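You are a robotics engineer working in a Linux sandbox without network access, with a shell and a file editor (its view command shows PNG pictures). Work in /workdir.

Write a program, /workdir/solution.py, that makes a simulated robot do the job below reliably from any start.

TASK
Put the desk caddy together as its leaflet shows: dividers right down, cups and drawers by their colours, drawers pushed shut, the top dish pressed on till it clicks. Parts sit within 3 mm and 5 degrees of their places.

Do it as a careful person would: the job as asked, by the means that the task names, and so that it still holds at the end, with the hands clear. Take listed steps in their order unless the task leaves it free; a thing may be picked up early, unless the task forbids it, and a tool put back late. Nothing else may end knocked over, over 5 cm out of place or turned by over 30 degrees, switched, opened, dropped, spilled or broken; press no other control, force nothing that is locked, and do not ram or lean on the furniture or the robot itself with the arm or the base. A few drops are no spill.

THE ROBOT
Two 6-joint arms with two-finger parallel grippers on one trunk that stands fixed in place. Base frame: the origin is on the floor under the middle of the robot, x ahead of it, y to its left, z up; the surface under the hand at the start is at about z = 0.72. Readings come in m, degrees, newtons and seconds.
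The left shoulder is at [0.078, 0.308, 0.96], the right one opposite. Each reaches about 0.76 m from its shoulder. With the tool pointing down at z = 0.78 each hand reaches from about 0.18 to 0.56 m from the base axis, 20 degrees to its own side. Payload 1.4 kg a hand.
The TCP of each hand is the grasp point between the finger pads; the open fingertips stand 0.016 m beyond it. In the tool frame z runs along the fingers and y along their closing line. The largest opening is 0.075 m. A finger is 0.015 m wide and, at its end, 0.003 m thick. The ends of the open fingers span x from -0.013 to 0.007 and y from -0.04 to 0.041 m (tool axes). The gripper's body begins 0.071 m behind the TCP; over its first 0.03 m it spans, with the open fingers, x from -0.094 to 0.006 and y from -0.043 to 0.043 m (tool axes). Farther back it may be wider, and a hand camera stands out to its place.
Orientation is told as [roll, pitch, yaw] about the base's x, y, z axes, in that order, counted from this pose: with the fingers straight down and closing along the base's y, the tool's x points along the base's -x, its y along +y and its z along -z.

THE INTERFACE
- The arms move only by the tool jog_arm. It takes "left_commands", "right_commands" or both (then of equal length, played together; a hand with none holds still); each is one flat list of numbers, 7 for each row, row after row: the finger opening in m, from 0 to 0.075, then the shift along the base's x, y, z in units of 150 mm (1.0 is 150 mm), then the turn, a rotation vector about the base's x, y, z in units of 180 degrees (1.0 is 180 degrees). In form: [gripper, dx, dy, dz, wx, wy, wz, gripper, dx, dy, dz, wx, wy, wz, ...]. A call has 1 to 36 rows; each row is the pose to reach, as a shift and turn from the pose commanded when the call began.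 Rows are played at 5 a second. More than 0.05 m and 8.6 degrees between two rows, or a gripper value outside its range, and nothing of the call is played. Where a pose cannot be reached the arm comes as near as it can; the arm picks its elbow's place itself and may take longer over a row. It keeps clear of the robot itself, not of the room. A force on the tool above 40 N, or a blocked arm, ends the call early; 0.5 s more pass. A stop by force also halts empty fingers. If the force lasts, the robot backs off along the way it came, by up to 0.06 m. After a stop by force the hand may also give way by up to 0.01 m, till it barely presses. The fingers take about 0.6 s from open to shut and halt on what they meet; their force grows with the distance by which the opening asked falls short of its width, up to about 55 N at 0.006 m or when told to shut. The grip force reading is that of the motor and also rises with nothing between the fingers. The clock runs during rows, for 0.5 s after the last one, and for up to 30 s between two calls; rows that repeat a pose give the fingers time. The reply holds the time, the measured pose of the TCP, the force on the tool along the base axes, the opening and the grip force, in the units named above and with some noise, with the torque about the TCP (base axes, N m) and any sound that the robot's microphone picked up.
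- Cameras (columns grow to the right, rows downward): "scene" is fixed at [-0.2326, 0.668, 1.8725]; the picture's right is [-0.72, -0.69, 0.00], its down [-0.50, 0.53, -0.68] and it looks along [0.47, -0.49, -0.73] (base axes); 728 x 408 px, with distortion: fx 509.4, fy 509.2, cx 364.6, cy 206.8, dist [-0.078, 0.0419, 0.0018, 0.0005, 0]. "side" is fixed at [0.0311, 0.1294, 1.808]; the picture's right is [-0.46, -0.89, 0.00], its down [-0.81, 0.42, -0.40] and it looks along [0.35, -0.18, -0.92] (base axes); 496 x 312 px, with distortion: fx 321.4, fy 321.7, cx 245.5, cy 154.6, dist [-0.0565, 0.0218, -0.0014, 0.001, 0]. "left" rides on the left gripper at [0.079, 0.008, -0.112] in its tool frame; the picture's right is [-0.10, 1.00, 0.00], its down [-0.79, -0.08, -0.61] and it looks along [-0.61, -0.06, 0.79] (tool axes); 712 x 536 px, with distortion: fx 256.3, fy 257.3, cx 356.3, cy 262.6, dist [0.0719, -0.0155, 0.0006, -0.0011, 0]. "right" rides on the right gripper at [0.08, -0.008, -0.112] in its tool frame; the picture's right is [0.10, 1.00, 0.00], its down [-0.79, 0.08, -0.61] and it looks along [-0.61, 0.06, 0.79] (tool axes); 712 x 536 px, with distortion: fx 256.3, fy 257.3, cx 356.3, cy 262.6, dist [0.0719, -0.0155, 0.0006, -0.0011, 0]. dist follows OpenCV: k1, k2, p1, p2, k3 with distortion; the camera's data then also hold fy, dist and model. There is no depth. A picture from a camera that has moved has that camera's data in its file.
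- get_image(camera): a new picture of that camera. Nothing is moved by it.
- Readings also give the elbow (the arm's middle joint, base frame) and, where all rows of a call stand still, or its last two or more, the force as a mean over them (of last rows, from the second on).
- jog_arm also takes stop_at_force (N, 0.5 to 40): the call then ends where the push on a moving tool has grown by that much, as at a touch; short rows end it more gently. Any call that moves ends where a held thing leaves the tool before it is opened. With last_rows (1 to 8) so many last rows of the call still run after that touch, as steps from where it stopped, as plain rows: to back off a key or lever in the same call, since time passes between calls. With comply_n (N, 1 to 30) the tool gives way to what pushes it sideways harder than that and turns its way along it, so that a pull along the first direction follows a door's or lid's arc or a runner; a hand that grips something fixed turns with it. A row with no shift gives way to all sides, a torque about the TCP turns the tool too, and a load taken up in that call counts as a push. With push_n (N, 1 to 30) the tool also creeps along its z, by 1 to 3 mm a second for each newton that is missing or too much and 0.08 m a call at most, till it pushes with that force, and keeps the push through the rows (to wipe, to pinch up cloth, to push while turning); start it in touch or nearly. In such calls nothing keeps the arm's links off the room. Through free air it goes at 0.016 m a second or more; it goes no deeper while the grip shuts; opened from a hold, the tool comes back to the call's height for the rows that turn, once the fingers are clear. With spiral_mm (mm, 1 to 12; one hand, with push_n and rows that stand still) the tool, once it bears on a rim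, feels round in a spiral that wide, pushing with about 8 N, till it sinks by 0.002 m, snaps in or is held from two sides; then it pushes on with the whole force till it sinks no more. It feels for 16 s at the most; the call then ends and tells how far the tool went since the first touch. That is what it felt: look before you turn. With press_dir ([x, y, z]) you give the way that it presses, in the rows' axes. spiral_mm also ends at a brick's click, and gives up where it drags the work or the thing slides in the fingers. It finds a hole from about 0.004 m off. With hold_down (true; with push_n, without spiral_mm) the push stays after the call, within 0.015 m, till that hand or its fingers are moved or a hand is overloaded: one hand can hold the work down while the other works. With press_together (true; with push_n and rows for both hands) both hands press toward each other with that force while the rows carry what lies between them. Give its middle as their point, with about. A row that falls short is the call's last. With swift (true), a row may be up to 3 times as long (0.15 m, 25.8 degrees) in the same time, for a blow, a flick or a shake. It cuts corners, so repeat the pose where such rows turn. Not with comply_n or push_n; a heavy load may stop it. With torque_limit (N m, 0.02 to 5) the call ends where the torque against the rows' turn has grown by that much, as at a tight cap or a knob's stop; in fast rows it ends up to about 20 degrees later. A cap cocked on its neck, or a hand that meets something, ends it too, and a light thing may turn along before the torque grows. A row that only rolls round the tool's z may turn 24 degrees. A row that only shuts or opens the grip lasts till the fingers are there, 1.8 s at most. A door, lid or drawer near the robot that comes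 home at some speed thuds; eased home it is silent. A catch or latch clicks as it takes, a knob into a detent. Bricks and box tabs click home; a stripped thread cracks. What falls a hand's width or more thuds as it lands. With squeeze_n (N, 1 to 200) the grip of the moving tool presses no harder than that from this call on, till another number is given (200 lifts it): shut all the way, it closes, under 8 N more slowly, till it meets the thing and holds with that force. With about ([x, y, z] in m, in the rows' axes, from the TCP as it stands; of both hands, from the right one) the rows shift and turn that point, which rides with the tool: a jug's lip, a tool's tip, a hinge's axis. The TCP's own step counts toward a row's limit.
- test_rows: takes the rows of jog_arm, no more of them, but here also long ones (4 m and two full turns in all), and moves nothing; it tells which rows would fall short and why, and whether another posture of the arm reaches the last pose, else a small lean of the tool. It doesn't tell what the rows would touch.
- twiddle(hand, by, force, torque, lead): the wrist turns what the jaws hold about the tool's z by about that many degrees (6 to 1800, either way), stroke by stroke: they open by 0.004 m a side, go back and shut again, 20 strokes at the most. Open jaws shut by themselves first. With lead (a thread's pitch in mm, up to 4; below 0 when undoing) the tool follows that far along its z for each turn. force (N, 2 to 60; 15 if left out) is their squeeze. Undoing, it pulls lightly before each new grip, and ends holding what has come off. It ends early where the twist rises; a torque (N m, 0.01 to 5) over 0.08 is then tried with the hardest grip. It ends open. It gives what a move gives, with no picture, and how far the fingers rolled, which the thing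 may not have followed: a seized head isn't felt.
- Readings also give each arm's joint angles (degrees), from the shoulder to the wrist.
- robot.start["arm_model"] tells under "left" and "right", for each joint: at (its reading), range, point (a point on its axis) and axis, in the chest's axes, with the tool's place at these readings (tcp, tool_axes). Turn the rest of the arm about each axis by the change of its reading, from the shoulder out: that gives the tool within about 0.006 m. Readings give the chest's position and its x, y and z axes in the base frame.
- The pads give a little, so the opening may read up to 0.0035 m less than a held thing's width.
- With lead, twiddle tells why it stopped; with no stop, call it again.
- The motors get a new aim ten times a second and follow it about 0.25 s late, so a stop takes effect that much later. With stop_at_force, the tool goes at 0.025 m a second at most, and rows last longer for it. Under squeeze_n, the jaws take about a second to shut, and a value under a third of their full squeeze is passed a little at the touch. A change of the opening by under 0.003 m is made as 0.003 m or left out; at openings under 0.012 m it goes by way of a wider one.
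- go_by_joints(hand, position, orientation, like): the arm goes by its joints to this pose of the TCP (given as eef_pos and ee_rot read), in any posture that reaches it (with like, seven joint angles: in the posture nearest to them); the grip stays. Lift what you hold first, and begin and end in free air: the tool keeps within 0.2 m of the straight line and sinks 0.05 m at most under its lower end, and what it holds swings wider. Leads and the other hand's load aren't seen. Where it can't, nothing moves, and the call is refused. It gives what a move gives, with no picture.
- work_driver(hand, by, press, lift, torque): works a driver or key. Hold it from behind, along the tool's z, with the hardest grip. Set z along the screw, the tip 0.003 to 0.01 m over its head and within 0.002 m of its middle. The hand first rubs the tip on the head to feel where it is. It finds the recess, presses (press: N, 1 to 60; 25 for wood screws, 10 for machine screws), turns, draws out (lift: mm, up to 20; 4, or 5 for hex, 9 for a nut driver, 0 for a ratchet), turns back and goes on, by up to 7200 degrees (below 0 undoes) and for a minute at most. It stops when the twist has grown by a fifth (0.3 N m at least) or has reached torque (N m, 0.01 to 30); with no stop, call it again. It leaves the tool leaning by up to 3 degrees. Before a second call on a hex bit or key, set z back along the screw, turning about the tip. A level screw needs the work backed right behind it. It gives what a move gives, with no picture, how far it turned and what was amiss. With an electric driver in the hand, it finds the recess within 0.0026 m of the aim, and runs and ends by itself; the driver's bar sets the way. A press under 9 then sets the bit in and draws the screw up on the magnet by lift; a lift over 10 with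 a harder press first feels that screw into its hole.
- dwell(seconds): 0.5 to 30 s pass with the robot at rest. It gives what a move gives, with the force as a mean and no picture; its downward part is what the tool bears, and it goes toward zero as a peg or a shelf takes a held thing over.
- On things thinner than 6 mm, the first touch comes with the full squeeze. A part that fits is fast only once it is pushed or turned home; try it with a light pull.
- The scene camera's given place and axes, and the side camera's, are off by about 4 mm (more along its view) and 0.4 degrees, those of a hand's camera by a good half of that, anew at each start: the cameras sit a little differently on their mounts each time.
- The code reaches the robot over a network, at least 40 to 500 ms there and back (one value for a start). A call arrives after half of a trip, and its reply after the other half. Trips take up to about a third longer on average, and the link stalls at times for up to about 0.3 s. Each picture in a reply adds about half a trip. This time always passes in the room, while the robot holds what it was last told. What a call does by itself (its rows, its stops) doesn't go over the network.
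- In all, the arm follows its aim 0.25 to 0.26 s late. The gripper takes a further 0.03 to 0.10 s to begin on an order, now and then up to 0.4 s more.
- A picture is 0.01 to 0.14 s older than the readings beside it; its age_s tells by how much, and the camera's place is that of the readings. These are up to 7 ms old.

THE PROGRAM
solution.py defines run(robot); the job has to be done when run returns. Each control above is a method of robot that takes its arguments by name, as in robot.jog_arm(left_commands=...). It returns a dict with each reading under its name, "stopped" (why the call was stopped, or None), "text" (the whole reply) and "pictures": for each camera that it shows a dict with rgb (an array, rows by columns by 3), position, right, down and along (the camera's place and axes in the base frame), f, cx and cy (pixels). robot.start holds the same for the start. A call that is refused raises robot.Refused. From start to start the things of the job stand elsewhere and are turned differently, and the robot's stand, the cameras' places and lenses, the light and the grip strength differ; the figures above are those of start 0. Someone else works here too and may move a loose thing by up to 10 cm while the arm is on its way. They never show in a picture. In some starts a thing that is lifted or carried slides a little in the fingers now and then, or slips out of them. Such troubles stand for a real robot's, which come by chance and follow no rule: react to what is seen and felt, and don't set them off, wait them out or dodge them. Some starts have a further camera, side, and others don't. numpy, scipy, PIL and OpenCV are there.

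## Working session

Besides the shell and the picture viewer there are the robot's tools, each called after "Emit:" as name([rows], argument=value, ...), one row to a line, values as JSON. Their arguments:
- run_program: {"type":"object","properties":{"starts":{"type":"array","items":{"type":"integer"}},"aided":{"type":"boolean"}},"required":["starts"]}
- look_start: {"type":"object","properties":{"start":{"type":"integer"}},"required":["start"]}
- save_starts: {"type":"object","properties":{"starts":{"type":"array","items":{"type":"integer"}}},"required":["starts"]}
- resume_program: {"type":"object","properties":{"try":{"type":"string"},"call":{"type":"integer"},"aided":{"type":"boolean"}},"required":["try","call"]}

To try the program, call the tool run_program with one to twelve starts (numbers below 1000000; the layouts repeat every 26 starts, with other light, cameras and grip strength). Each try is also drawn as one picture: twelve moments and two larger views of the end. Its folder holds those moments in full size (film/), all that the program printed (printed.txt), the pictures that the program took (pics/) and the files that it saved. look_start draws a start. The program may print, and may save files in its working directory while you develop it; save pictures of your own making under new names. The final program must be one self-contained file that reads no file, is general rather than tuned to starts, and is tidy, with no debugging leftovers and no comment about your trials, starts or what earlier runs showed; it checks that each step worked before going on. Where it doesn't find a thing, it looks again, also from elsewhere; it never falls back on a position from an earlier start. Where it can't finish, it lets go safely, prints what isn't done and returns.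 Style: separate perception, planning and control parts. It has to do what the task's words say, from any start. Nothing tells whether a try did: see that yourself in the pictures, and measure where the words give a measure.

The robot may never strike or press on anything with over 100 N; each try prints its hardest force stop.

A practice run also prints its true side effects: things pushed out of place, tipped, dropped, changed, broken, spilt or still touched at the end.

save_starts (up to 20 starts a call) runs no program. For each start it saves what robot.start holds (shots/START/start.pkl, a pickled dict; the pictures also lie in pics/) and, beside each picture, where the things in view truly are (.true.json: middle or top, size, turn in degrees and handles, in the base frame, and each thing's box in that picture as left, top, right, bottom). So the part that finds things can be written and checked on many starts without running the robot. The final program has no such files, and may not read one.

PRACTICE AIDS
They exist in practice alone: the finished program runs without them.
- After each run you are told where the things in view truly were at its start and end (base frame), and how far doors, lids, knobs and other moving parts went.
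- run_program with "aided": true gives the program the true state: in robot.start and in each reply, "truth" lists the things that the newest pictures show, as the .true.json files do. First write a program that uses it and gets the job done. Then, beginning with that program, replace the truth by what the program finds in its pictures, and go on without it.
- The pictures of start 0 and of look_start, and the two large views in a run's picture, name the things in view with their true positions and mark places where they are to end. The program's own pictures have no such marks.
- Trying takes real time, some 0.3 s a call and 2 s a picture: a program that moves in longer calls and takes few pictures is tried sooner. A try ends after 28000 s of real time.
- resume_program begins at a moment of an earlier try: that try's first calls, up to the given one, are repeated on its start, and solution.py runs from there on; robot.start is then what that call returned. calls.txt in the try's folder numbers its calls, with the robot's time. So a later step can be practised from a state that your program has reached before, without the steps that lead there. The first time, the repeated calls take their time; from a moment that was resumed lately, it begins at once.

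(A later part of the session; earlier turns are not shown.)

```bash
cd /workdir; cat src/5_job.py
```

```text
# ======================================================================== planning

ATTEMPTS = 6
CARRY_HEIGHT = 118.0
DRAWER_HEIGHT = 45.0
SQUARE_ON = -90.0
LEFT_POST = tool_pose(-125, -125, 195, heading=42, tilt=35)
RIGHT_POST = tool_pose(95, -160, 160, heading=163, tilt=40)
FINGERTIP = np.array([-2.0, 0.0, 16.0])
HANDLE = np.array([0.0, -71.0, 13.0])
BODY_VIEWS = ((-20, -15, 180, 0, 22), (-40, -50, 180, 70, 20), (-110, -70, 180, 35, 40), (-10, 10, 200, -30, 25))
TRAY_VIEWS = ((40, 20, 165, 0, 22), (-10, 20, 175, 60, 20), (-10, -20, 175, -45, 20))


@dataclass
class Handling:
    """How a kind of part is held and put in.

    grasps: tool poses in the part's axes, the best first.
    post: where the other hand watches from, in the body's axes.
    way: the part's poses in the axes of its seat, from just outside to where it is let go.
    guided: how far before the way's end it can be let go, if the fingers get no farther.
    slack: how far its leading corners may be off that way, along each axis.
    play: how far (mm along each axis, degrees about each) it can be from its seat once it is in."""
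    kind: str
    side: str
    width: float
    squeeze: float
    grasps: list
    post: np.ndarray
    way: list
    guided: float
    slack: tuple
    play: tuple
    leans: tuple = (0,)

    @property
    def ahead(self):
        return unit((self.way[-1] - self.way[0])[:3, 3] * (np.array(self.slack) > 3.5))

    @property
    def length(self):
        return self.depth(self.way[-1])

    @property
    def porch(self):
        """Where a part is carried to before it is measured."""
        return at(*-15 * self.ahead) @ self.way[0]

    def depth(self, place):
        """How far along the way a place is."""
        return (place - self.way[0])[:3, 3] @ self.ahead

    def place(self, depth):
        depths, poses = [self.depth(p) for p in self.way], np.array([untwist(p) for p in self.way])
        beyond = depth - np.clip(depth, depths[0], depths[-1])
        return at(*self.ahead * beyond) @ twist([np.interp(depth, depths, column) for column in poses.T])


@cache
def handling_of(part):
    top = part.shape.high[2]
    if 'long' in part.name:
        rim = 50 + (top - 54) * 0.72
        return Handling(
            'long divider', 'right', 3, 50, [tool_pose(0, 0, top - 11, 180, tilt) for tilt in (18, 25, 32)], LEFT_POST,
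            way=[at(1, 0, rim + 12), at(-2, 0, rim + 6, pitch=0.5), at(-2, 0, rim - 3, pitch=0.5),
                 at(-0.5, 0, rim - 17), at()],
            guided=25, slack=(2, 0.8, 4), play=((0.5, 0.5, 1.5), (0.5, 0.7, 0.3)), leans=tuple(range(0, 21, 2)))
    if 'cross' in part.name:
        return Handling(
            'cross divider', 'right', 3, 50, [tool_pose(0, -7, 54, 90, tilt) for tilt in (18, 21)], LEFT_POST,
            way=[at(0, -3, 80), at(0, -3, 70), at(0, -1, 62), at(0, 1.5, 48), at(0, 1.5, 36), at(z=28), at()],
            guided=21, slack=(1, 2, 4), play=((0.5, 0.5, 1.5), 0.7))
    if 'cup' in part.name:
        rim = 74 if 'blue' in part.name else 55
        return Handling(
            'cup', 'right', 54, 25, [tool_pose(0, 0, top - 1, 90, tilt) for tilt in (14, 19, 24, 30)], LEFT_POST,
            way=[at(z=rim + 8), at(z=0.5)], guided=20, slack=(1, 1, 4), play=((2, 2, 1), 0.8))
    if 'drawer' in part.name:
        return Handling(
            'drawer', 'left', 53, 22, [tool_pose(0, -42, 22, 90, tilt) for tilt in (30, 26, 22)], RIGHT_POST,
            way=[at(0, -131, 7), at(0, -116, 7), at(0, -107, 2), at(0, -95, 0.8), at(0, -66, 0.8)],
            guided=12, slack=(1, 4, 2), play=((0.4, 4, 0.25), 0.3))
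    return Handling(
        'dish', 'left', 53, 18, [tool_pose(0, 0, 26, 90, tilt) for tilt in range(16, 42, 5)], at(z=40) @ RIGHT_POST,
        way=[at(0, 2.5, 14), at(0, 2.5, 3), at(0, -3, 0)], guided=0, slack=(1, 1.6, 4), play=((1, 1, 2), (1.2, 1, 0.6)))


def within(goal, distance):
    """A test for being near a pose."""
    return lambda pose: apart(pose, goal)[0] < distance


def comfortable(arm, pose):
    """The pose, moved off the trunk, or drawn toward the shoulder and tilted outward, as far as the arm needs."""
    outward = unit(np.r_[pose[:2, 3] - arm.shoulder[:2], 0])
    turn = Rotation.from_rotvec(np.cross(outward, [0, 0, 1]) * np.radians(1.0)).as_matrix()
    for _ in range(40):
        if arm.ease(pose) > 4:
            break
        if arm.room_from_trunk(pose) <= 4:
            pose = at(x=3) @ pose
        else:
            pose = frame(turn @ pose[:3, :3], pose[:3, 3] - 2 * outward)
    return pose


def raised(arm, pose, height):
    """A pose that the arm can take over this one, with the TCP at least so high over the desk."""
    return comfortable(arm, at(z=max(0, DESK + height - pose[2, 3])) @ pose)


def holds(arm, handling):
    return not arm.lost and max(1, handling.width - 4) < arm.opening < handling.width + 6


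def ease_of_way(arm, handling, seat, grasp):
    return min(arm.ease(seat @ place @ grasp) for place in (handling.porch, handling.way[-1]))


def choose_grasp(arm, part, seat, may_lean):
    """The grasp, and the lean given to the part, that the arm can best take at the part and at its seat."""
    handling = handling_of(part)

    def cost(option):
        (rank, grasp), lean = option
        taken = part.pose @ at(roll=lean) @ grasp
        ease = min(arm.ease(taken), arm.ease(at(z=15) @ taken) + 4, ease_of_way(arm, handling, seat, grasp) + 3)
        return rank + 0.5 * lean + 0.4 * max(0, 11 - ease) + 4 * max(0, 3 - ease)
    (_, grasp), lean = min(itertools.product(enumerate(handling.grasps), handling.leans if may_lean else [0]), key=cost)
    return grasp, lean


def clearance(points, tray):
    """The least distance on the desk from some points to a tray."""
    beyond = np.abs(apply(inv(tray.pose), points)[:, :2]) - tray.shape.high[:2]
    return beyond.max(1).min()


def awkwardness(kit, pose, arm, parts):
    """How ill a place of the body suits an arm for some parts, and leaves room in front of the drawers' slots."""
    outline = [(x, y, 0) for x in (-120, 120) for y in (-60, 0, 60)] + [(x, -185, 0) for x in (-138, -42)]
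    room = min(clearance(apply(pose, outline), tray) for tray in (kit.dividers_tray, kit.drawers_tray))
    ease = min(max(ease_of_way(arm, handling_of(part), pose @ kit.seats[part.name], grasp) - 2 * rank
                   for rank, grasp in enumerate(handling_of(part).grasps)) for part in parts)
    return (max(0, 18 - ease) / 7) ** 2 + ((yaw_of(pose) - SQUARE_ON) / 8) ** 2 + (max(0, 22 - room) / 8) ** 2


def better_place(kit, arm, parts):
    """A place near the body's own that suits an arm clearly better for some parts, or None."""
    here = kit.body.pose
    bad = awkwardness(kit, here, arm, parts)
    if bad < 3:
        return None

    def cost(place):
        pose = at(*place[:2], DESK, yaw=place[2])
        distance, angle = apart(here, pose)
        return awkwardness(kit, pose, arm, parts) + (distance / 70) ** 2 + (angle / 40) ** 2
    simplex = np.array([515, here[1, 3], SQUARE_ON]) + np.vstack([np.zeros(3), np.diag([15, -15, 3])])
    x, y, yaw = minimize(cost, simplex[0], method='Nelder-Mead',
                         options={'initial_simplex': simplex, 'xatol': 1, 'fatol': 0.05}).x
    goal = at(x, y, DESK, yaw=yaw)
    dev_say('body', dev_pose(here), bad, dev_pose(goal), awkwardness(kit, goal, arm, parts))  #dev
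    return goal if awkwardness(kit, goal, arm, parts) < bad - 2 else None


# ======================================================================== the job


class Assembler:
    def __init__(self, robot):
        self.kit = Kit()
        self.arms = {side: Arm(robot, side) for side in ('right', 'left')}
        self.scene = Scene(self.kit, list(self.arms.values()))
        self.body = self.kit.body
        self.trays = {'right': self.kit.dividers_tray, 'left': self.kit.drawers_tray}
        self.origin = None

    def other(self, arm):
        return self.arms['left' if arm.side == 'right' else 'right']

    def seat(self, part):
        return self.body.pose @ self.kit.seats[part.name]

    def offset(self, part):
        """The part's pose in the axes of its seat."""
        return inv(self.seat(part)) @ part.pose

    # ---- getting about

    def safe_height(self, arm):
        """How high over the desk the TCP must be for the hand and its load to pass over everything."""
        loads = [apply(p.pose, p.shape.corners)[:, 2].min() for p in self.kit.parts if p.parent is arm]
        return max([150] + [CARRY_HEIGHT + arm.pose[2, 3] - low for low in loads])

    def travel(self, arm, pose, pace=25.0):
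        """Rises, crosses over and comes down to a pose."""
        height = self.safe_height(arm)
        rise = raised(arm, arm.pose, height)
        arm.local = np.eye(4)
        arm.go(rise, raised(arm, pose, height), pose, pace=pace)

    def carry_low(self, arm, pose):
        """Takes a drawer to a pose by way of the desk's front, just high enough to pass over the other drawers."""
        height = max(DRAWER_HEIGHT + 22, pose[2, 3] - DESK)
        first, last = raised(arm, arm.pose, height), raised(arm, pose, height)
        lane = min(first[0, 3], last[0, 3])
        arm.local = np.eye(4)
        corners = [comfortable(arm, at(lane - last[0, 3], end[1, 3] - last[1, 3]) @ last) for end in (first, last)]
        arm.go(first, *corners, last, comfortable(arm, pose), pace=15)

    def park(self, arm):
        pose = tool_pose(340, 310 * arm.sign, 960, tilt=10)
        if apart(arm.pose, pose)[0] > 40:
            self.travel(arm, pose)

    def clear_away(self, arm):
        """Takes a hand out of the other's way; one that holds a drawer stays low."""
        if any(p.parent is arm and handling_of(p).kind == 'drawer' for p in self.kit.parts):
            self.carry_low(arm, tool_pose(arm.pose[0, 3], 250, DESK + DRAWER_HEIGHT + 22, tilt=26))
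        else:
            self.park(arm)

    def post(self, arm, handling):
        """Sets a hand where its camera watches the other hand's work."""
        pose = comfortable(arm, self.body.pose @ handling.post)
        if apart(arm.pose, pose)[0] > 20:
            if norm(self.other(arm).pose[:2, 3] - pose[:2, 3]) < 260:
                self.clear_away(self.other(arm))
            self.travel(arm, pose)

    def hover(self, arm, part, handling):
        """Sets a hand where its own camera sees a part in the body."""
        if handling.kind == 'drawer':
            pose = self.with_fingertip((TOWER_X, -130, 125), 30)
        else:
            pose = self.seat(part) @ at(z=45) @ handling.grasps[1]
        self.travel(arm, raised(arm, pose, 125))

    def lookouts(self, arm, x, y):
        """Takes a hand to one place after another from which it sees the desk round a point."""
        heading = np.clip(np.degrees(np.arctan2(y - arm.shoulder[1], x - arm.shoulder[0])), -25, 25)
        for dx, dy in ((0, 0), (-50, 0), (0, 90), (0, -90), (60, 0)):
            pose = at(x + dx, y + dy, 970, yaw=heading) @ tool_pose(-80, 0, 0, tilt=12)
            self.travel(arm, comfortable(arm, pose))
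            yield x + dx, y + dy

    # ---- finding things

    def find_base(self, arm, base, x, y):
        """Finds the body or a tray round a point."""
        if not any(self.scene.discover(arm, base, *place) for place in self.lookouts(arm, x, y)):
            raise Setback(f'the {base.name} was not found')

    def survey(self):
        """Finds the body and the trays, and calibrates each arm from several views of them."""
        for arm in self.arms.values():
            arm.jump(tool_pose(340, 310 * arm.sign, 980, tilt=10))
        for arm in self.arms.values():
            self.survey_base(arm, self.body, -30, BODY_VIEWS)
            self.survey_base(arm, self.trays[arm.side], 280 * arm.sign, TRAY_VIEWS)
            self.park(arm)

    def survey_base(self, arm, base, y, views):
        for _ in range(3):
            self.find_base(arm, base, 505, y)
            seen = [self.scene.sight(arm, base)]
            for dx, dy, z, heading, tilt in views:
                place = at(*base.pose[:3, 3]) @ tool_pose(dx, -dy * arm.sign, z, -heading * arm.sign, tilt)
                self.travel(arm, comfortable(arm, place))
                seen.append(self.scene.sight(arm, base))
            if sum(seen) >= 3 and any(seen[-2:]):
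                return
            self.scene.forget(base)
        raise Setback(f'the {base.name} could not be measured')

    def check_body(self, arm):
        """Makes sure where the body is, looking for it widely if it has moved."""
        fit = self.scene.look([arm], self.body, base_doubt=flat_doubt(6, 3))
        if fit.saw(self.body) and fit.amount[self.body] > 120:
            return
        self.clear_away(self.other(arm))
        self.find_base(arm, self.body, *self.body.pose[:2, 3])

    def find_part(self, arm, part):
        """Finds a part that is not where it was."""
        tray = self.trays[arm.side]
        self.park(self.other(arm))
        for place in self.lookouts(arm, *part.pose[:2, 3]):
            if not self.scene.look([arm], tray, base_doubt=flat_doubt(6, 3)).saw(tray, 0.35):
                self.scene.discover(arm, tray, *tray.pose[:2, 3])
            if part.parent is tray and self.scene.look([arm], tray, part, [flat_doubt(6, 4)]).saw(part, 0.5):
                return
            if self.scene.seek(arm, part, *place):
                return
        raise Setback(f'the {part.name} was not found')

    # ---- the body

    def shift_body(self, goal):
        """Slides the body over the desk by its tower."""
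        arm = self.arms['left']
        self.park(self.other(arm))
        grasps = [tool_pose(TOWER_X, 0, 96, 90, tilt) for tilt in range(24, 61, 6)]
        grasp = max(grasps, key=lambda g: min(16, arm.ease(at(z=30) @ self.body.pose @ g), arm.ease(goal @ g)))
        arm.grip(FULLY_OPEN)
        self.travel(arm, raised(arm, self.body.pose @ grasp, 160))
        self.close_in(arm, self.body, None, grasp, 140)
        arm.grip(0, 25)
        held = inv(arm.pose) @ self.body.pose
        arm.glide(goal @ grasp, pace=4)
        arm.relax()
        slid = arm.pose @ held
        self.body.local = at(*slid[:2, 3], DESK, yaw=yaw_of(slid))
        arm.grip(FULLY_OPEN)
        arm.glide(raised(arm, arm.pose, 160), pace=10)
        self.check_body(arm)

    def make_handy(self, arm, part):
        """Slides the body to where an arm works well on it, for this part and the arm's next ones."""
        parts = [p for p in self.kit.parts if p is part or handling_of(p).side == arm.side and p.parent is not self.body]
        for _ in range(2):
            goal = better_place(self.kit, arm, parts)
            if goal is None:
                return
            if part.parent is self.arms['left']:
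                self.set_down(arm, part)
            self.shift_body(goal)

    # ---- picking up

    def close_in(self, arm, base, part, grasp, hover):
        """Brings the open fingers down round a part, or the body, looking again on the way."""
        thing = part or base
        for height, slack in ((hover, 6), (hover - 30, 4), (0, 4), (0, 2)):
            if not self.scene.look([arm], base, part, [doubt((3, 3, 1), (0.5, 0.5, 2))]).saw(thing, 0.33):
                raise Setback(f'the {thing.name} is not where it was')
            goal = raised(arm, thing.pose @ grasp, height)
            if slack > 2:
                arm.glide(goal, pace=6)
            if not arm.settle(goal, within(goal, slack)) and apart(arm.pose, goal)[0] > 4:
                raise Setback(f'the fingers met something near the {thing.name}')

    def pick(self, arm, part, handling):
        base = part.parent or self.trays[arm.side]
        grasp, lean = choose_grasp(arm, part, self.seat(part), base is not self.body)
        dev_say('grasp', part.name, 'lean', lean, 'tilt', np.degrees(np.arccos(-grasp[2, 2])), 'ease', arm.ease(part.pose @ at(roll=lean) @ grasp))  #dev
        top = apply(part.pose, part.shape.corners)[:, 2].max() - DESK
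        arm.grip(handling.width + (14 if base is self.body else 22 + 1.6 * lean))
        self.travel(arm, raised(arm, part.pose @ at(roll=lean) @ grasp, top + 75))
        self.close_in(arm, base, part, at(roll=lean) @ grasp, top + 55)
        arm.grip(0, handling.squeeze)
        dev_say('gripped', arm.opening, untwist(inv(part.pose @ at(roll=lean) @ grasp) @ arm.pose))  #dev
        if not holds(arm, handling):
            raise Setback(f'the fingers missed the {part.name}')
        taken = part.pose
        part.parent, part.local = arm, inv(grasp)
        if base is self.body:
            self.withdraw(arm, part, handling, handling.depth(self.offset(part)) - 15)
        else:
            self.origin = taken
            arm.glide(taken @ at(roll=lean) @ at(z=25) @ grasp, pace=4)

    def set_down(self, arm, part):
        """Puts a held part back where it was taken from."""
        handling = handling_of(part)
        pose = self.origin @ inv(part.local)
        (self.carry_low if handling.kind == 'drawer' else self.travel)(arm, comfortable(arm, at(z=25) @ pose))
        arm.glide(comfortable(arm, pose))
        arm.grip(handling.width + 14)
        part.put(self.origin, None)
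        arm.glide(raised(arm, arm.pose, self.safe_height(arm)), pace=8)

    # ---- putting in

    def holding_at(self, part, place):
        """The tool pose that holds a part at a place, in the axes of its seat."""
        return self.seat(part) @ place @ inv(part.local)

    def measure_held(self, arm, part, slide=2.0, turn=1.5):
        """Measures the held part against the body with both cameras; it may have slid or turned between the pads."""
        pads = inv(part.local) @ at(z=8)
        doubts = [doubt((k * slide, 1.2, k * slide), (0.7, k * turn, 0.7), pads) for k in (1, 2.5, 5)]
        fit = self.scene.look([arm, self.other(arm)], self.body, part, doubts)
        if not fit.saw(self.body) or not fit.saw(part, 0.33):
            raise Setback(f'the {part.name} or the body was not seen')

    def line_up(self, arm, part, handling):
        """Carries a held part to just outside its seat."""
        aside = at(x=4 * (handling.kind == 'long divider'))
        if handling.kind == 'drawer':
            self.carry_low(arm, self.holding_at(part, handling.porch))
        else:
            lift = max(7, CARRY_HEIGHT - 5 - (self.kit.seats[part.name] @ handling.porch)[2, 3])
            self.travel(arm, comfortable(arm, self.holding_at(part, at(z=lift) @ aside @ handling.porch)))
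        self.measure_held(arm, part, 4, 2)
        arm.glide(self.holding_at(part, aside @ handling.place(-8)), self.holding_at(part, handling.way[0]), pace=4)

    def aim_part(self, arm, part, handling, place):
        """Brings the leading corners of a held part to where they are at a place."""
        corners = box(*np.c_[part.shape.low, part.shape.high].ravel())
        corners = corners[np.argsort(corners @ handling.ahead)[4:]]

        def close_enough(tool):
            miss = apply(inv(self.seat(part)) @ tool @ part.local, corners) - apply(place, corners)
            DEV['log'].write(f' {np.abs(miss / handling.slack).max():.1f}')  #dev
            return np.abs(miss / handling.slack).max() < 1
        arm.settle(self.holding_at(part, place), close_enough)

    def advance(self, arm, part, handling, depth, aside):
        """Feeds a held part on from a depth, a little aside of its way at first. Tells whether it got to the end."""
        end = handling.length + 3
        self.aim_part(arm, part, handling, at(*aside) @ handling.place(depth))
        while depth < end:
            depths = np.linspace(depth, min(depth + 12, end), 5)[1:]
            arm.glide(*[self.holding_at(part, at(*aside) @ handling.place(d)) for d in depths], pace=3.2)
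            if handling.kind == 'drawer':
                self.measure_held(arm, part)
            depth, aside = depths[-1], aside * 0.7
            dev_say('  way', handling.place(depth)[:3, 3], dev_pose(inv(handling.place(depth)) @ self.offset(part)))  #dev
            reached = handling.depth(self.offset(part))
            if depth - reached > 6.5:
                return reached > handling.length - handling.guided
        return True

    def withdraw(self, arm, part, handling, depth=0.0):
        """Takes a held part back along its way to a depth."""
        now = self.offset(part)
        arm.glide(self.holding_at(part, at(*handling.ahead * min(0, depth - handling.depth(now))) @ now), pace=4)

    def is_on_its_way(self, part, handling):
        depth = handling.depth(self.offset(part))
        return depth > -5 and apart(self.offset(part), handling.place(depth))[0] < 15

    def insert(self, arm, part, handling):
        """Feeds a part in. Where it catches, it is drawn back, measured and tried again, more and more aside."""
        depth = max(0.0, handling.depth(self.offset(part)))
        if not self.is_on_its_way(part, handling):
            self.line_up(arm, part, handling)
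            depth = 0.0
        for attempt in range(12):
            self.measure_held(arm, part)
            aside = RANDOM.uniform(-1, 1, 3) * (np.array(handling.slack) < 1.5) * min(2.0, 0.5 * max(0, attempt - 1))
            if self.advance(arm, part, handling, depth, aside):
                return
            back = 16 if handling.kind == 'drawer' else 7
            depth = 0.0 if attempt % 3 == 2 else max(0.0, handling.depth(self.offset(part)) - back)
            self.withdraw(arm, part, handling, depth)
        raise Setback(f'the {part.name} did not go in')

    def release(self, arm, part, handling):
        """Lets go of a part that is in: a cup in the middle of its cell, a divider or the dish pressed down."""
        if handling.kind == 'cup':
            self.measure_held(arm, part)
            self.aim_part(arm, part, handling, handling.way[-1])
        elif handling.kind != 'drawer':
            arm.press(arm.pose, np.array([0, 0, -4.0]))
        dev_say('  bottom', dev_pose(self.offset(part)))  #dev
        if handling.kind != 'cup':
            arm.relax()
        place = self.offset(part) if handling.kind == 'drawer' else np.eye(4)
        part.parent, part.local = self.body, self.kit.seats[part.name] @ place
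        arm.grip(handling.width + 14)
        arm.glide(raised(arm, at(z=45) @ arm.pose, 0), pace=8)

    # ---- pushing home

    def with_fingertip(self, point, tilt):
        """The tool pose that sets the shut fingertips at a point of the body."""
        return self.body.pose @ tool_pose(*point, 90, tilt) @ at(*-FINGERTIP)

    def shut_drawer(self, arm, part):
        """Pushes a drawer in by its handle. The strokes are short and rise a little, lest it wedge."""
        arm.grip(0, 20)
        for _ in range(6):
            self.measure_placed(arm, part)
            x, y, z = apply(part.local, HANDLE)
            stroke = 24 if y < HANDLE[1] - 28 else HANDLE[1] + 6 - y
            start = self.with_fingertip((x, y - 12, z - 3), 45)
            if apart(arm.pose, start)[0] > 25:
                arm.go(at(z=max(35, arm.pose[2, 3] - start[2, 3])) @ start, at(z=35) @ start)
            arm.glide(start, pace=6)
            arm.settle(start, within(start, 2))
            arm.glide(self.with_fingertip((x, y + stroke, z + 3), 45), pace=4)
            dev_say('  pushed', stroke, dev_pose(inv(self.with_fingertip((x, y + stroke, z + 4), 45)) @ arm.pose))  #dev
            arm.glide(self.with_fingertip((x, y + stroke - 20, z + 4), 45), pace=8)
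            part.local = at(y=min(stroke, HANDLE[1] - y)) @ part.local
            if y + stroke > HANDLE[1]:
                break
        arm.go(at(z=DESK + 125 - arm.pose[2, 3]) @ arm.pose, self.with_fingertip((x, -120, 125), 30))

    def press_dish(self, arm, part):
        """Presses on the dish's floor, harder and harder, till it clicks."""
        arm.grip(0, 20)
        tilt = max(range(10, 35, 4), key=lambda t: min(14, arm.ease(self.with_fingertip((TOWER_X, 0, 125), t))))
        self.travel(arm, self.with_fingertip((TOWER_X, 0, 130), tilt))
        self.measure_placed(arm, part)
        touch = self.with_fingertip((TOWER_X, 0, 98), tilt)
        arm.glide(touch)
        for force in (12, 20, 28, 34):
            if not arm.heard_click:
                arm.press(touch, np.array([0, 0, -force]))
                dev_say('  press', force, dev_pose(inv(touch) @ arm.pose))  #dev
        arm.relax()
        arm.glide(self.with_fingertip((TOWER_X, -20, 150), tilt + 8), pace=8)

    def measure_placed(self, arm, part):
        """Measures a part in the body; it may have stopped anywhere along its way."""
        handling = handling_of(part)
        shift, turn = handling.play
        short = min(0, self.offset(part)[:3, 3] @ handling.ahead)
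        part.local = self.kit.seats[part.name] @ at(*short * handling.ahead)
        doubts = [doubt(shift + extra * np.abs(handling.ahead), turn) for extra in (0, 10)]
        fit = self.scene.look([arm, self.other(arm)], self.body, part, doubts, flat_doubt(4, 2))
        if not fit.saw(self.body) or not fit.saw(part, 0.25):
            raise Setback(f'the {part.name} was not seen in the body')

    def is_seated(self, arm, part, tolerance):
        distance, angle = apart(part.pose, self.seat(part))
        dev_say('SEATED?', part.name, distance, angle, dev_truth(self, part))  #dev
        if handling_of(part).kind == 'dish':
            return arm.heard_click
        return distance < tolerance and angle < 4

    # ---- the whole job

    def fit_part(self, part, tolerance):
        """Takes a part from whatever state it is in to its seat."""
        handling = handling_of(part)
        arm = self.arms[handling.side]
        if part.parent is self.body:
            self.post(self.other(arm), handling)
            self.hover(arm, part, handling)
            self.measure_placed(arm, part)
            if self.is_seated(arm, part, tolerance):
                return
        if part.parent is not self.body or handling.kind != 'drawer':
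            self.make_handy(arm, part)
            self.post(self.other(arm), handling)
            if part.parent is not arm:
                self.pick(arm, part, handling)
            arm.heard = ''
            self.insert(arm, part, handling)
            self.release(arm, part, handling)
        if handling.kind == 'drawer':
            self.shut_drawer(arm, part)
        if handling.kind == 'dish':
            self.press_dish(arm, part)
        self.measure_placed(arm, part)
        if not self.is_seated(arm, part, tolerance):
            raise Setback(f'the {part.name} is not right home')

    def free_hands(self, part):
        """Takes both hands out of touch with everything but a part that is held."""
        handling = handling_of(part)
        for arm in self.arms.values():
            arm.relax()
            if part.parent is arm and not holds(arm, handling):
                part.put(part.pose, None)
            if part.parent is not arm:
                if arm.asked_opening == 0:
                    arm.grip(arm.opening + 14)
                arm.glide(comfortable(arm, arm.pose @ at(z=-15)), pace=8)
            elif self.is_on_its_way(part, handling):
                self.withdraw(arm, part, handling, -15)
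            if part.parent is not arm or handling.kind != 'drawer':
                arm.glide(raised(arm, arm.pose, self.safe_height(arm)), pace=8)

    def recover(self, part):
        """After a setback: frees the hands and finds out where things are."""
        arm = self.arms[handling_of(part).side]
        self.free_hands(part)
        self.check_body(self.other(arm) if part.parent is arm else arm)
        if part.parent not in (arm, self.body):
            self.find_part(arm, part)

    def persist(self, part):
        """Fits a part, trying again after each setback. Tells whether it is in its seat."""
        for attempt in range(ATTEMPTS):
            try:
                if attempt:
                    self.recover(part)
                self.fit_part(part, 2.2 if attempt < 2 else 3.0)
                return True
            except Setback as setback:
                print(f'Setback: {setback}.')
                dev_say('SETBACK', setback)  #dev
        return False

    def stand_back(self):
        """Puts down what is still held and takes the hands away."""
        for part in self.kit.parts:
            if isinstance(part.parent, Arm):
                with suppress(Setback):
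                    self.free_hands(part)
                with suppress(Setback):
                    if isinstance(part.parent, Arm):
                        self.set_down(part.parent, part)
        for arm in self.arms.values():
            with suppress(Setback):
                self.park(arm)

    def assemble(self):
        done = []
        try:
            self.survey()
            done = list(itertools.takewhile(self.persist, self.kit.parts))
            done = [part for part in done if handling_of(part).kind != 'drawer' or self.persist(part)]
        except Setback as setback:
            print(f'Setback: {setback}.')
        self.stand_back()
        print('Not done:', ', '.join(p.name for p in self.kit.parts if p not in done) or 'nothing')


def run(robot):
    Assembler(robot).assemble()
```

```bash
cd /workdir; cat src/4_control.py; cat src/1_geometry.py
```

```text
# ======================================================================== arm control

UPPER_ARM, FOREARM, WRIST_LINK = 264.0, (245.0, 0.0, 60.0), 74.0
FOREARM_LENGTH, FOREARM_BEND = norm(FOREARM), np.arctan2(FOREARM[2], FOREARM[0])
TOOL = np.array([44.0, 0.0, 166.2])
JOINT_LIMITS = np.radians([[-140, -88, -76, -88, -88, -118], [140, 118, 85, 88, 88, 118]])
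FRICTION_LAG = np.radians([0.18, 0.62, 0.35, 0.26, 0.30, 0.20])
FRICTION_BUILD = np.radians(0.15)
STIFFNESS = np.array([80.0, 80.0, 80.0, 10.0, 10.0, 10.0]) * 1000
FULLY_OPEN = 75.0


class Setback(Exception):
    """A step went otherwise than planned."""


def spin(axis, angle):
    return Rotation.from_rotvec(np.eye(3)[axis] * angle).as_matrix()


class Arm:
    """One arm. Its poses are true ones: the readings, corrected by the calibration and the last picture."""

    def __init__(self, robot, side):
        self.robot, self.side = robot, side
        self.sign = 1 if side == 'left' else -1
        self.shoulder = np.array([60.0, 300.0 * self.sign, 960.0])
        self.offsets, self.local = np.zeros(6), np.eye(4)
        self.fingers = [Thing('hand', Shape([finger_corners(s)], False), COLOURS['black'], self) for s in (-1, 1)]
        self.palm = Thing('hand', Shape([box(-97, 12, -66, 66, -170, -58)], False), COLOURS['black'], self)
        self.aim = self._read(robot.start)
        self.mount = self.told_mount = inv(self.aim) @ camera_pose(robot.start['pictures'][side])
        self.asked_opening, self.heard, self.lost = min(self.opening, FULLY_OPEN), '', False

    @property
    def heard_click(self):
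        return 'snap' in self.heard or 'click' in self.heard

    # ---- kinematics

    def forward(self, q):
        swing = spin(2, q[0])
        link = swing @ spin(1, q[1] + q[2] + q[3])
        axes = link @ spin(2, q[4]) @ spin(0, q[5]) @ spin(1, np.pi / 2)
        reach = [20, 0, 0] + spin(1, q[1]) @ [0, 0, UPPER_ARM] + spin(1, q[1] + q[2]) @ FOREARM
        return frame(axes, self.shoulder + swing @ reach + link @ [WRIST_LINK, 0, 0] + axes @ TOOL)

    def inverse(self, pose):
        """The joint angles for a pose; for one that is too far away the elbow bends backward, past its limit."""
        wrist = pose[:3, 3] - pose[:3, :3] @ TOOL - self.shoulder
        swing = np.arctan2(wrist[1], wrist[0])
        axes = spin(2, -swing) @ pose[:3, :3] @ spin(1, -np.pi / 2)
        pitch = np.arctan2(-axes[2, 0], axes[0, 0])
        out, up = norm(wrist[:2]) - 20 - WRIST_LINK * np.cos(pitch), wrist[2] + WRIST_LINK * np.sin(pitch)
        cosine = (out ** 2 + up ** 2 - UPPER_ARM ** 2 - FOREARM_LENGTH ** 2) / (2 * UPPER_ARM * FOREARM_LENGTH)
        bend = np.arccos(max(cosine, -1)) if cosine <= 1 else 1 - cosine
        upper = np.arctan2(out, up) - np.arctan2(FOREARM_LENGTH * np.sin(bend),
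                                                 UPPER_ARM + FOREARM_LENGTH * np.cos(bend))
        elbow = bend - np.pi / 2 + FOREARM_BEND
        return np.array([swing, upper, elbow, pitch - upper - elbow, np.arcsin(np.clip(axes[1, 0], -1, 1)),
                         np.arctan2(-axes[1, 2], axes[1, 1])])

    @property
    def pose(self):
        key = (self.joints + self.offsets).tobytes()
        if key != self._known[0]:
            self._known = key, self.forward(self.joints + self.offsets)
        return self._known[1] @ self.local

    _known = (None, None)

    @property
    def camera(self):
        return self.pose @ self.mount

    def joints_for(self, pose):
        return self.inverse(pose @ inv(self.local)) - self.offsets

    def room_from_trunk(self, pose):
        """How far the hand's camera stays from the trunk, both truly and by the readings."""
        cameras = [(tool @ self.mount)[:3, 3] for tool in (pose, self.forward(self.joints_for(pose)))]
        return min(max(x - 194, z - 950) for x, _, z in cameras)

    def ease(self, pose):
        """How much a pose leaves to the nearest limit: degrees of a joint, or mm of reach or from the trunk."""
        q = self.joints_for(pose)
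        spare = np.degrees(np.minimum(q - JOINT_LIMITS[0], JOINT_LIMITS[1] - q))
        if q[2] < 0:
            bend = q[2] + min(0, self.offsets[2]) + np.pi / 2 - FOREARM_BEND
            spare[2] = UPPER_ARM / 2 * (1 - np.cos(bend) if bend > 0 else bend) - 1
        return min(*spare, self.room_from_trunk(pose))

    def yielding(self, pose, force):
        """The joint shifts that make the soft arm exert a force (N) at the TCP."""
        q = self.joints_for(pose)
        levers = np.array([self.forward(q + 1e-4 * e)[:3, 3] - self.forward(q)[:3, 3] for e in np.eye(6)]) / 1e-4
        return levers @ force / STIFFNESS

    # ---- calls to the robot

    def _read(self, reply):
        told = at(*np.array(reply[self.side + '_eef_pos']) * 1000, *reply[self.side + '_ee_rot']) @ FINGERS_DOWN
        self.joints, self.opening = self.inverse(told), reply[self.side + '_opening'] * 1000
        for finger, side in zip(self.fingers, (-1, 1)):
            finger.local = at(y=side * self.opening / 2)
        return told

    def _call(self, control, **arguments):
        try:
            return getattr(self.robot, control)(**arguments)
        except self.robot.Refused as refusal:
            raise Setback(f'the {self.side} arm refused: {refusal}') from refusal

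    def picture(self):
        picture = self._call('get_image', camera=self.side)['pictures'][self.side]
        self.joints = self.inverse(camera_pose(picture) @ inv(self.told_mount))
        return picture

    def _play(self, joint_rows, **options):
        """Sends rows of joint aims, cut so that none is too long."""
        poses, last = [], self.aim
        for q in joint_rows:
            poses += line(last, self.forward(q), 48, 8.3)
            last = poses[-1]
        for first in range(0, len(poses), 36):
            rows = []
            for pose in poses[first:first + 36]:
                turn = Rotation.from_matrix(pose[:3, :3] @ self.aim[:3, :3].T).as_rotvec()
                rows += [self.asked_opening / 1000, *(pose - self.aim)[:3, 3] / 150, *turn / np.pi]
            reply = self._call('jog_arm', **{self.side + '_commands': [float(v) for v in rows]}, **options)
            self.aim, told = pose, self._read(reply)
            self.heard += ' '.join(row for row in reply['text'].splitlines() if row.startswith('heard'))
            dev_reply(self, reply, joint_rows)  #dev
            if reply['stopped'] or 'as far as the arm can' in reply['text']:
                self.aim = told
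                self.lost |= 'left the' in str(reply['stopped'])
                raise Setback(f"the {self.side} arm stopped: {reply['stopped'] or 'out of reach'}")

    def jump(self, pose):
        """Goes to a pose high over the desk by the robot's own joint move, which also sets the aim anew."""
        self.local = np.eye(4)
        aim = self.forward(self.joints_for(pose))
        angles = Rotation.from_matrix((aim @ FINGERS_DOWN)[:3, :3]).as_euler('xyz', degrees=True)
        self._read(self._call('go_by_joints', hand=self.side, position=(aim[:3, 3] / 1000).tolist(),
                              orientation=angles.tolist()))
        self.aim = aim

    # ---- motions

    def _check_reach(self, pose):
        if self.ease(pose) < -5:
            raise Setback(f'the {self.side} arm cannot reach a pose')

    def _follow(self, joint_rows):
        """Follows a path with the aims ahead of it by as much as each joint's friction holds it back."""
        lead, rows = self.inverse(self.aim) - self.joints, []
        for last, q in zip([self.joints, *joint_rows], joint_rows):
            lead = np.clip(lead + FRICTION_LAG * (q - last) / FRICTION_BUILD, -FRICTION_LAG, FRICTION_LAG)
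            rows.append(q + lead)
        self._play(rows)

    def go(self, *poses, pace=25.0):
        """Moves through free air by way of some poses; the pace is in mm a row."""
        rows, last = [], self.joints
        for pose in poses:
            self._check_reach(pose)
            q = self.joints_for(pose)
            distance, angle = apart(self.forward(last), self.forward(q))
            count = int(max(distance / pace, angle / pace * 4, 1)) + 1
            rows += list(np.linspace(last, q, count + 1)[1:])
            last = q
        self._follow(rows + rows[-1:])

    def glide(self, *poses, pace=3.0):
        """Moves along straight lines, slowing down at the end."""
        path = [self.pose]
        for pose in poses:
            self._check_reach(pose)
            path += line(path[-1], pose, pace, pace / 2)
        rows = [self.joints_for(p) for p in path]
        self._follow(rows[1:-1] + [rows[-1] + (rows[-2] - rows[-1]) * rest for rest in (0.5, 0.2, 0)])

    def settle(self, pose, close_enough):
        """Corrects the tool toward a pose till a test of the tool's pose is passed. Tells whether it was."""
        for _ in range(5):
            if close_enough(self.pose):
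                return True
            self.glide(pose, pace=2)
        return close_enough(self.pose)

    def press(self, pose, force):
        """Builds up a force against something that the tool touches at a pose, and keeps it."""
        push, q = self.yielding(pose, force), self.joints_for(pose)
        self._follow(np.linspace(q, q + push, 4 + int(norm(force) / 3))[1:])

    def relax(self):
        """Brings the aim back to where the tool is."""
        self._play(np.linspace(self.inverse(self.aim), self.joints, 4)[1:])

    def grip(self, opening, squeeze=None):
        self.asked_opening, self.lost = float(np.clip(opening, 0, FULLY_OPEN)), False
        self._play([self.inverse(self.aim)] * 4, **({'squeeze_n': squeeze} if squeeze else {}))

"""Assembles the desk caddy: dividers, cups, drawers and top dish, in the leaflet's order.

Lengths are millimetres. A pose is a 4 x 4 matrix. The file has five parts:
geometry, the product, perception, arm control, and the planning of the job.
"""
import itertools
from collections import Counter
from contextlib import suppress
from dataclasses import dataclass
from functools import cache

import cv2
import numpy as np
from numpy.linalg import inv, norm
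from scipy.linalg import block_diag
from scipy.optimize import least_squares, minimize
from scipy.spatial import ConvexHull
from scipy.spatial.transform import Rotation

# ======================================================================== geometry

DESK = 720.0
FINGERS_DOWN = np.diag([-1.0, 1.0, -1.0, 1.0])


def frame(rotation, position):
    pose = np.eye(4)
    pose[:3, :3], pose[:3, 3] = rotation, position
    return pose


def at(x=0.0, y=0.0, z=0.0, roll=0.0, pitch=0.0, yaw=0.0):
    """A pose from a shift and turns (degrees) about x, then y, then z."""
    return frame(Rotation.from_euler('xyz', [roll, pitch, yaw], degrees=True).as_matrix(), [x, y, z])


def about(point, **turns):
    """A turn about a point."""
    return at(*point, **turns) @ at(*-np.asarray(point, float))


def twist(vector):
    return frame(Rotation.from_rotvec(vector[3:]).as_matrix(), vector[:3])


def untwist(pose):
    return np.r_[pose[:3, 3], Rotation.from_matrix(pose[:3, :3]).as_rotvec()]


def apply(pose, points):
    return np.asarray(points, float) @ pose[:3, :3].T + pose[:3, 3]


def unit(vectors):
    return vectors / (norm(vectors, axis=-1, keepdims=True) + 1e-12)


def yaw_of(pose):
    return np.degrees(np.arctan2(pose[1, 0], pose[0, 0]))


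def apart(a, b):
    """The distance and the angle (degrees) between two poses."""
    step = untwist(inv(a) @ b)
    return norm(step[:3]), np.degrees(norm(step[3:]))


def line(a, b, step=5.0, turn=2.0):
    """Poses along the straight way from a to b, without a."""
    distance, angle = apart(a, b)
    count = int(max(1, np.ceil(distance / step), np.ceil(angle / turn)))
    whole = untwist(inv(a) @ b)
    return [a @ twist(whole * (i + 1) / count) for i in range(count)]


def tool_pose(x, y, z, heading=0.0, tilt=0.0, lean=0.0):
    """Fingers down at a point. They tilt toward the heading, and lean toward its left."""
    return at(x, y, z, yaw=heading) @ at(roll=lean) @ at(pitch=-tilt) @ FINGERS_DOWN


def prism(outline, axis, low, high):
    """The corners of a convex outline drawn out along an axis."""
    flat = np.array(outline, float)
    return np.vstack([np.insert(flat, axis, low, axis=1), np.insert(flat, axis, high, axis=1)])


def box(x0, x1, y0, y1, z0, z1):
    return prism([(x0, y0), (x1, y0), (x1, y1), (x0, y1)], 2, z0, z1)


class Shape:
    """A union of convex solids, with points sampled along its creases."""
    SPACING = 1.5

    def __init__(self, solids, creases=True):
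        planes = [np.unique(ConvexHull(s).equations.round(6), axis=0) for s in solids]
        most = max(map(len, planes))
        self.planes = np.array([np.vstack([p] + [p[:1]] * (most - len(p))) for p in planes], np.float32)
        self.corners = np.vstack(solids)
        self.low, self.high = self.corners.min(0), self.corners.max(0)
        self.middle = (self.low + self.high) / 2
        if creases:
            self._sample_creases(solids)

    def _sample_creases(self, prisms):
        points, ways, ranks = [], [], []
        for corners in prisms:
            n = len(corners) // 2
            for i in range(n):
                j = (i + 1) % n
                for a, b in (corners[[i, j]], corners[[i + n, j + n]], corners[[i, i + n]]):
                    count = int(norm(b - a) / self.SPACING)
                    points += [a + (b - a) * (k + 0.5) / count for k in range(count)]
                    ways += [unit(b - a)] * count
                    ranks += [k - count // 2 for k in range(count)]
        points, ways = np.array(points), np.array(ways)
        u = unit(np.cross(ways, [0.31, 0.52, 0.79]))
        v = np.cross(ways, u)
        filled = np.mean([self.contains(points + 0.1 * (np.cos(a) * u + np.sin(a) * v))
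                          for a in np.linspace(0.05, 0.05 + 2 * np.pi, 24, endpoint=False)], axis=0)
        keep = np.zeros(len(points), bool)
        keep[np.unique(np.c_[points, ways ** 2].round(1), axis=0, return_index=True)[1]] = True
        keep &= filled < 0.43
        self.points, self.ways, self.ranks = points[keep], ways[keep], np.array(ranks)[keep]

    def contains(self, points):
        heights = np.tensordot(points, self.planes[..., :3], (1, 2)) + self.planes[..., 3]
        return (heights <= 0).all(2).any(1)

    def cast(self, origin, rays):
        """How far each ray goes before it meets the shape, and the normal there."""
        depth, normal = np.full(len(rays), np.inf), np.zeros((len(rays), 3))
        a, b = (self.low - origin) / (rays + 1e-12), (self.high - origin) / (rays + 1e-12)
        near = np.flatnonzero(np.minimum(a, b).max(1) <= np.maximum(a, b).min(1))
        if len(near):
            slope = np.tensordot(rays[near].astype(np.float32), self.planes[..., :3], (1, 2)) + np.float32(1e-9)
            reach = -(self.planes[..., :3] @ origin + self.planes[..., 3]).astype(np.float32) / slope
            entries = np.where(slope < 0, reach, -np.inf)
            entry, leave = entries.max(2), np.where(slope > 0, reach, np.inf).min(2)
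            entry[(entry > leave) | (entry < 0)] = np.inf
            rows, solid = np.arange(len(near)), entry.argmin(1)
            depth[near] = entry[rows, solid]
            normal[near] = self.planes[solid, entries[rows, solid].argmax(1), :3]
        return depth, normal


class Thing:
    """A rigid thing. Its pose is kept relative to what carries it: a tray, the body or a hand."""

    def __init__(self, name, shape, colour, parent=None, local=None):
        self.name, self.shape, self.colour = name, shape, np.array(colour, float)
        self.parent, self.local = parent, np.eye(4) if local is None else local

    @property
    def pose(self):
        return self.local if self.parent is None else self.parent.pose @ self.local

    def put(self, pose, parent):
        self.parent, self.local = parent, pose if parent is None else inv(parent.pose) @ pose

    def moves_with(self, other):
        return other is self or other is self.parent or (
            isinstance(self.parent, Thing) and self.parent.moves_with(other))
```

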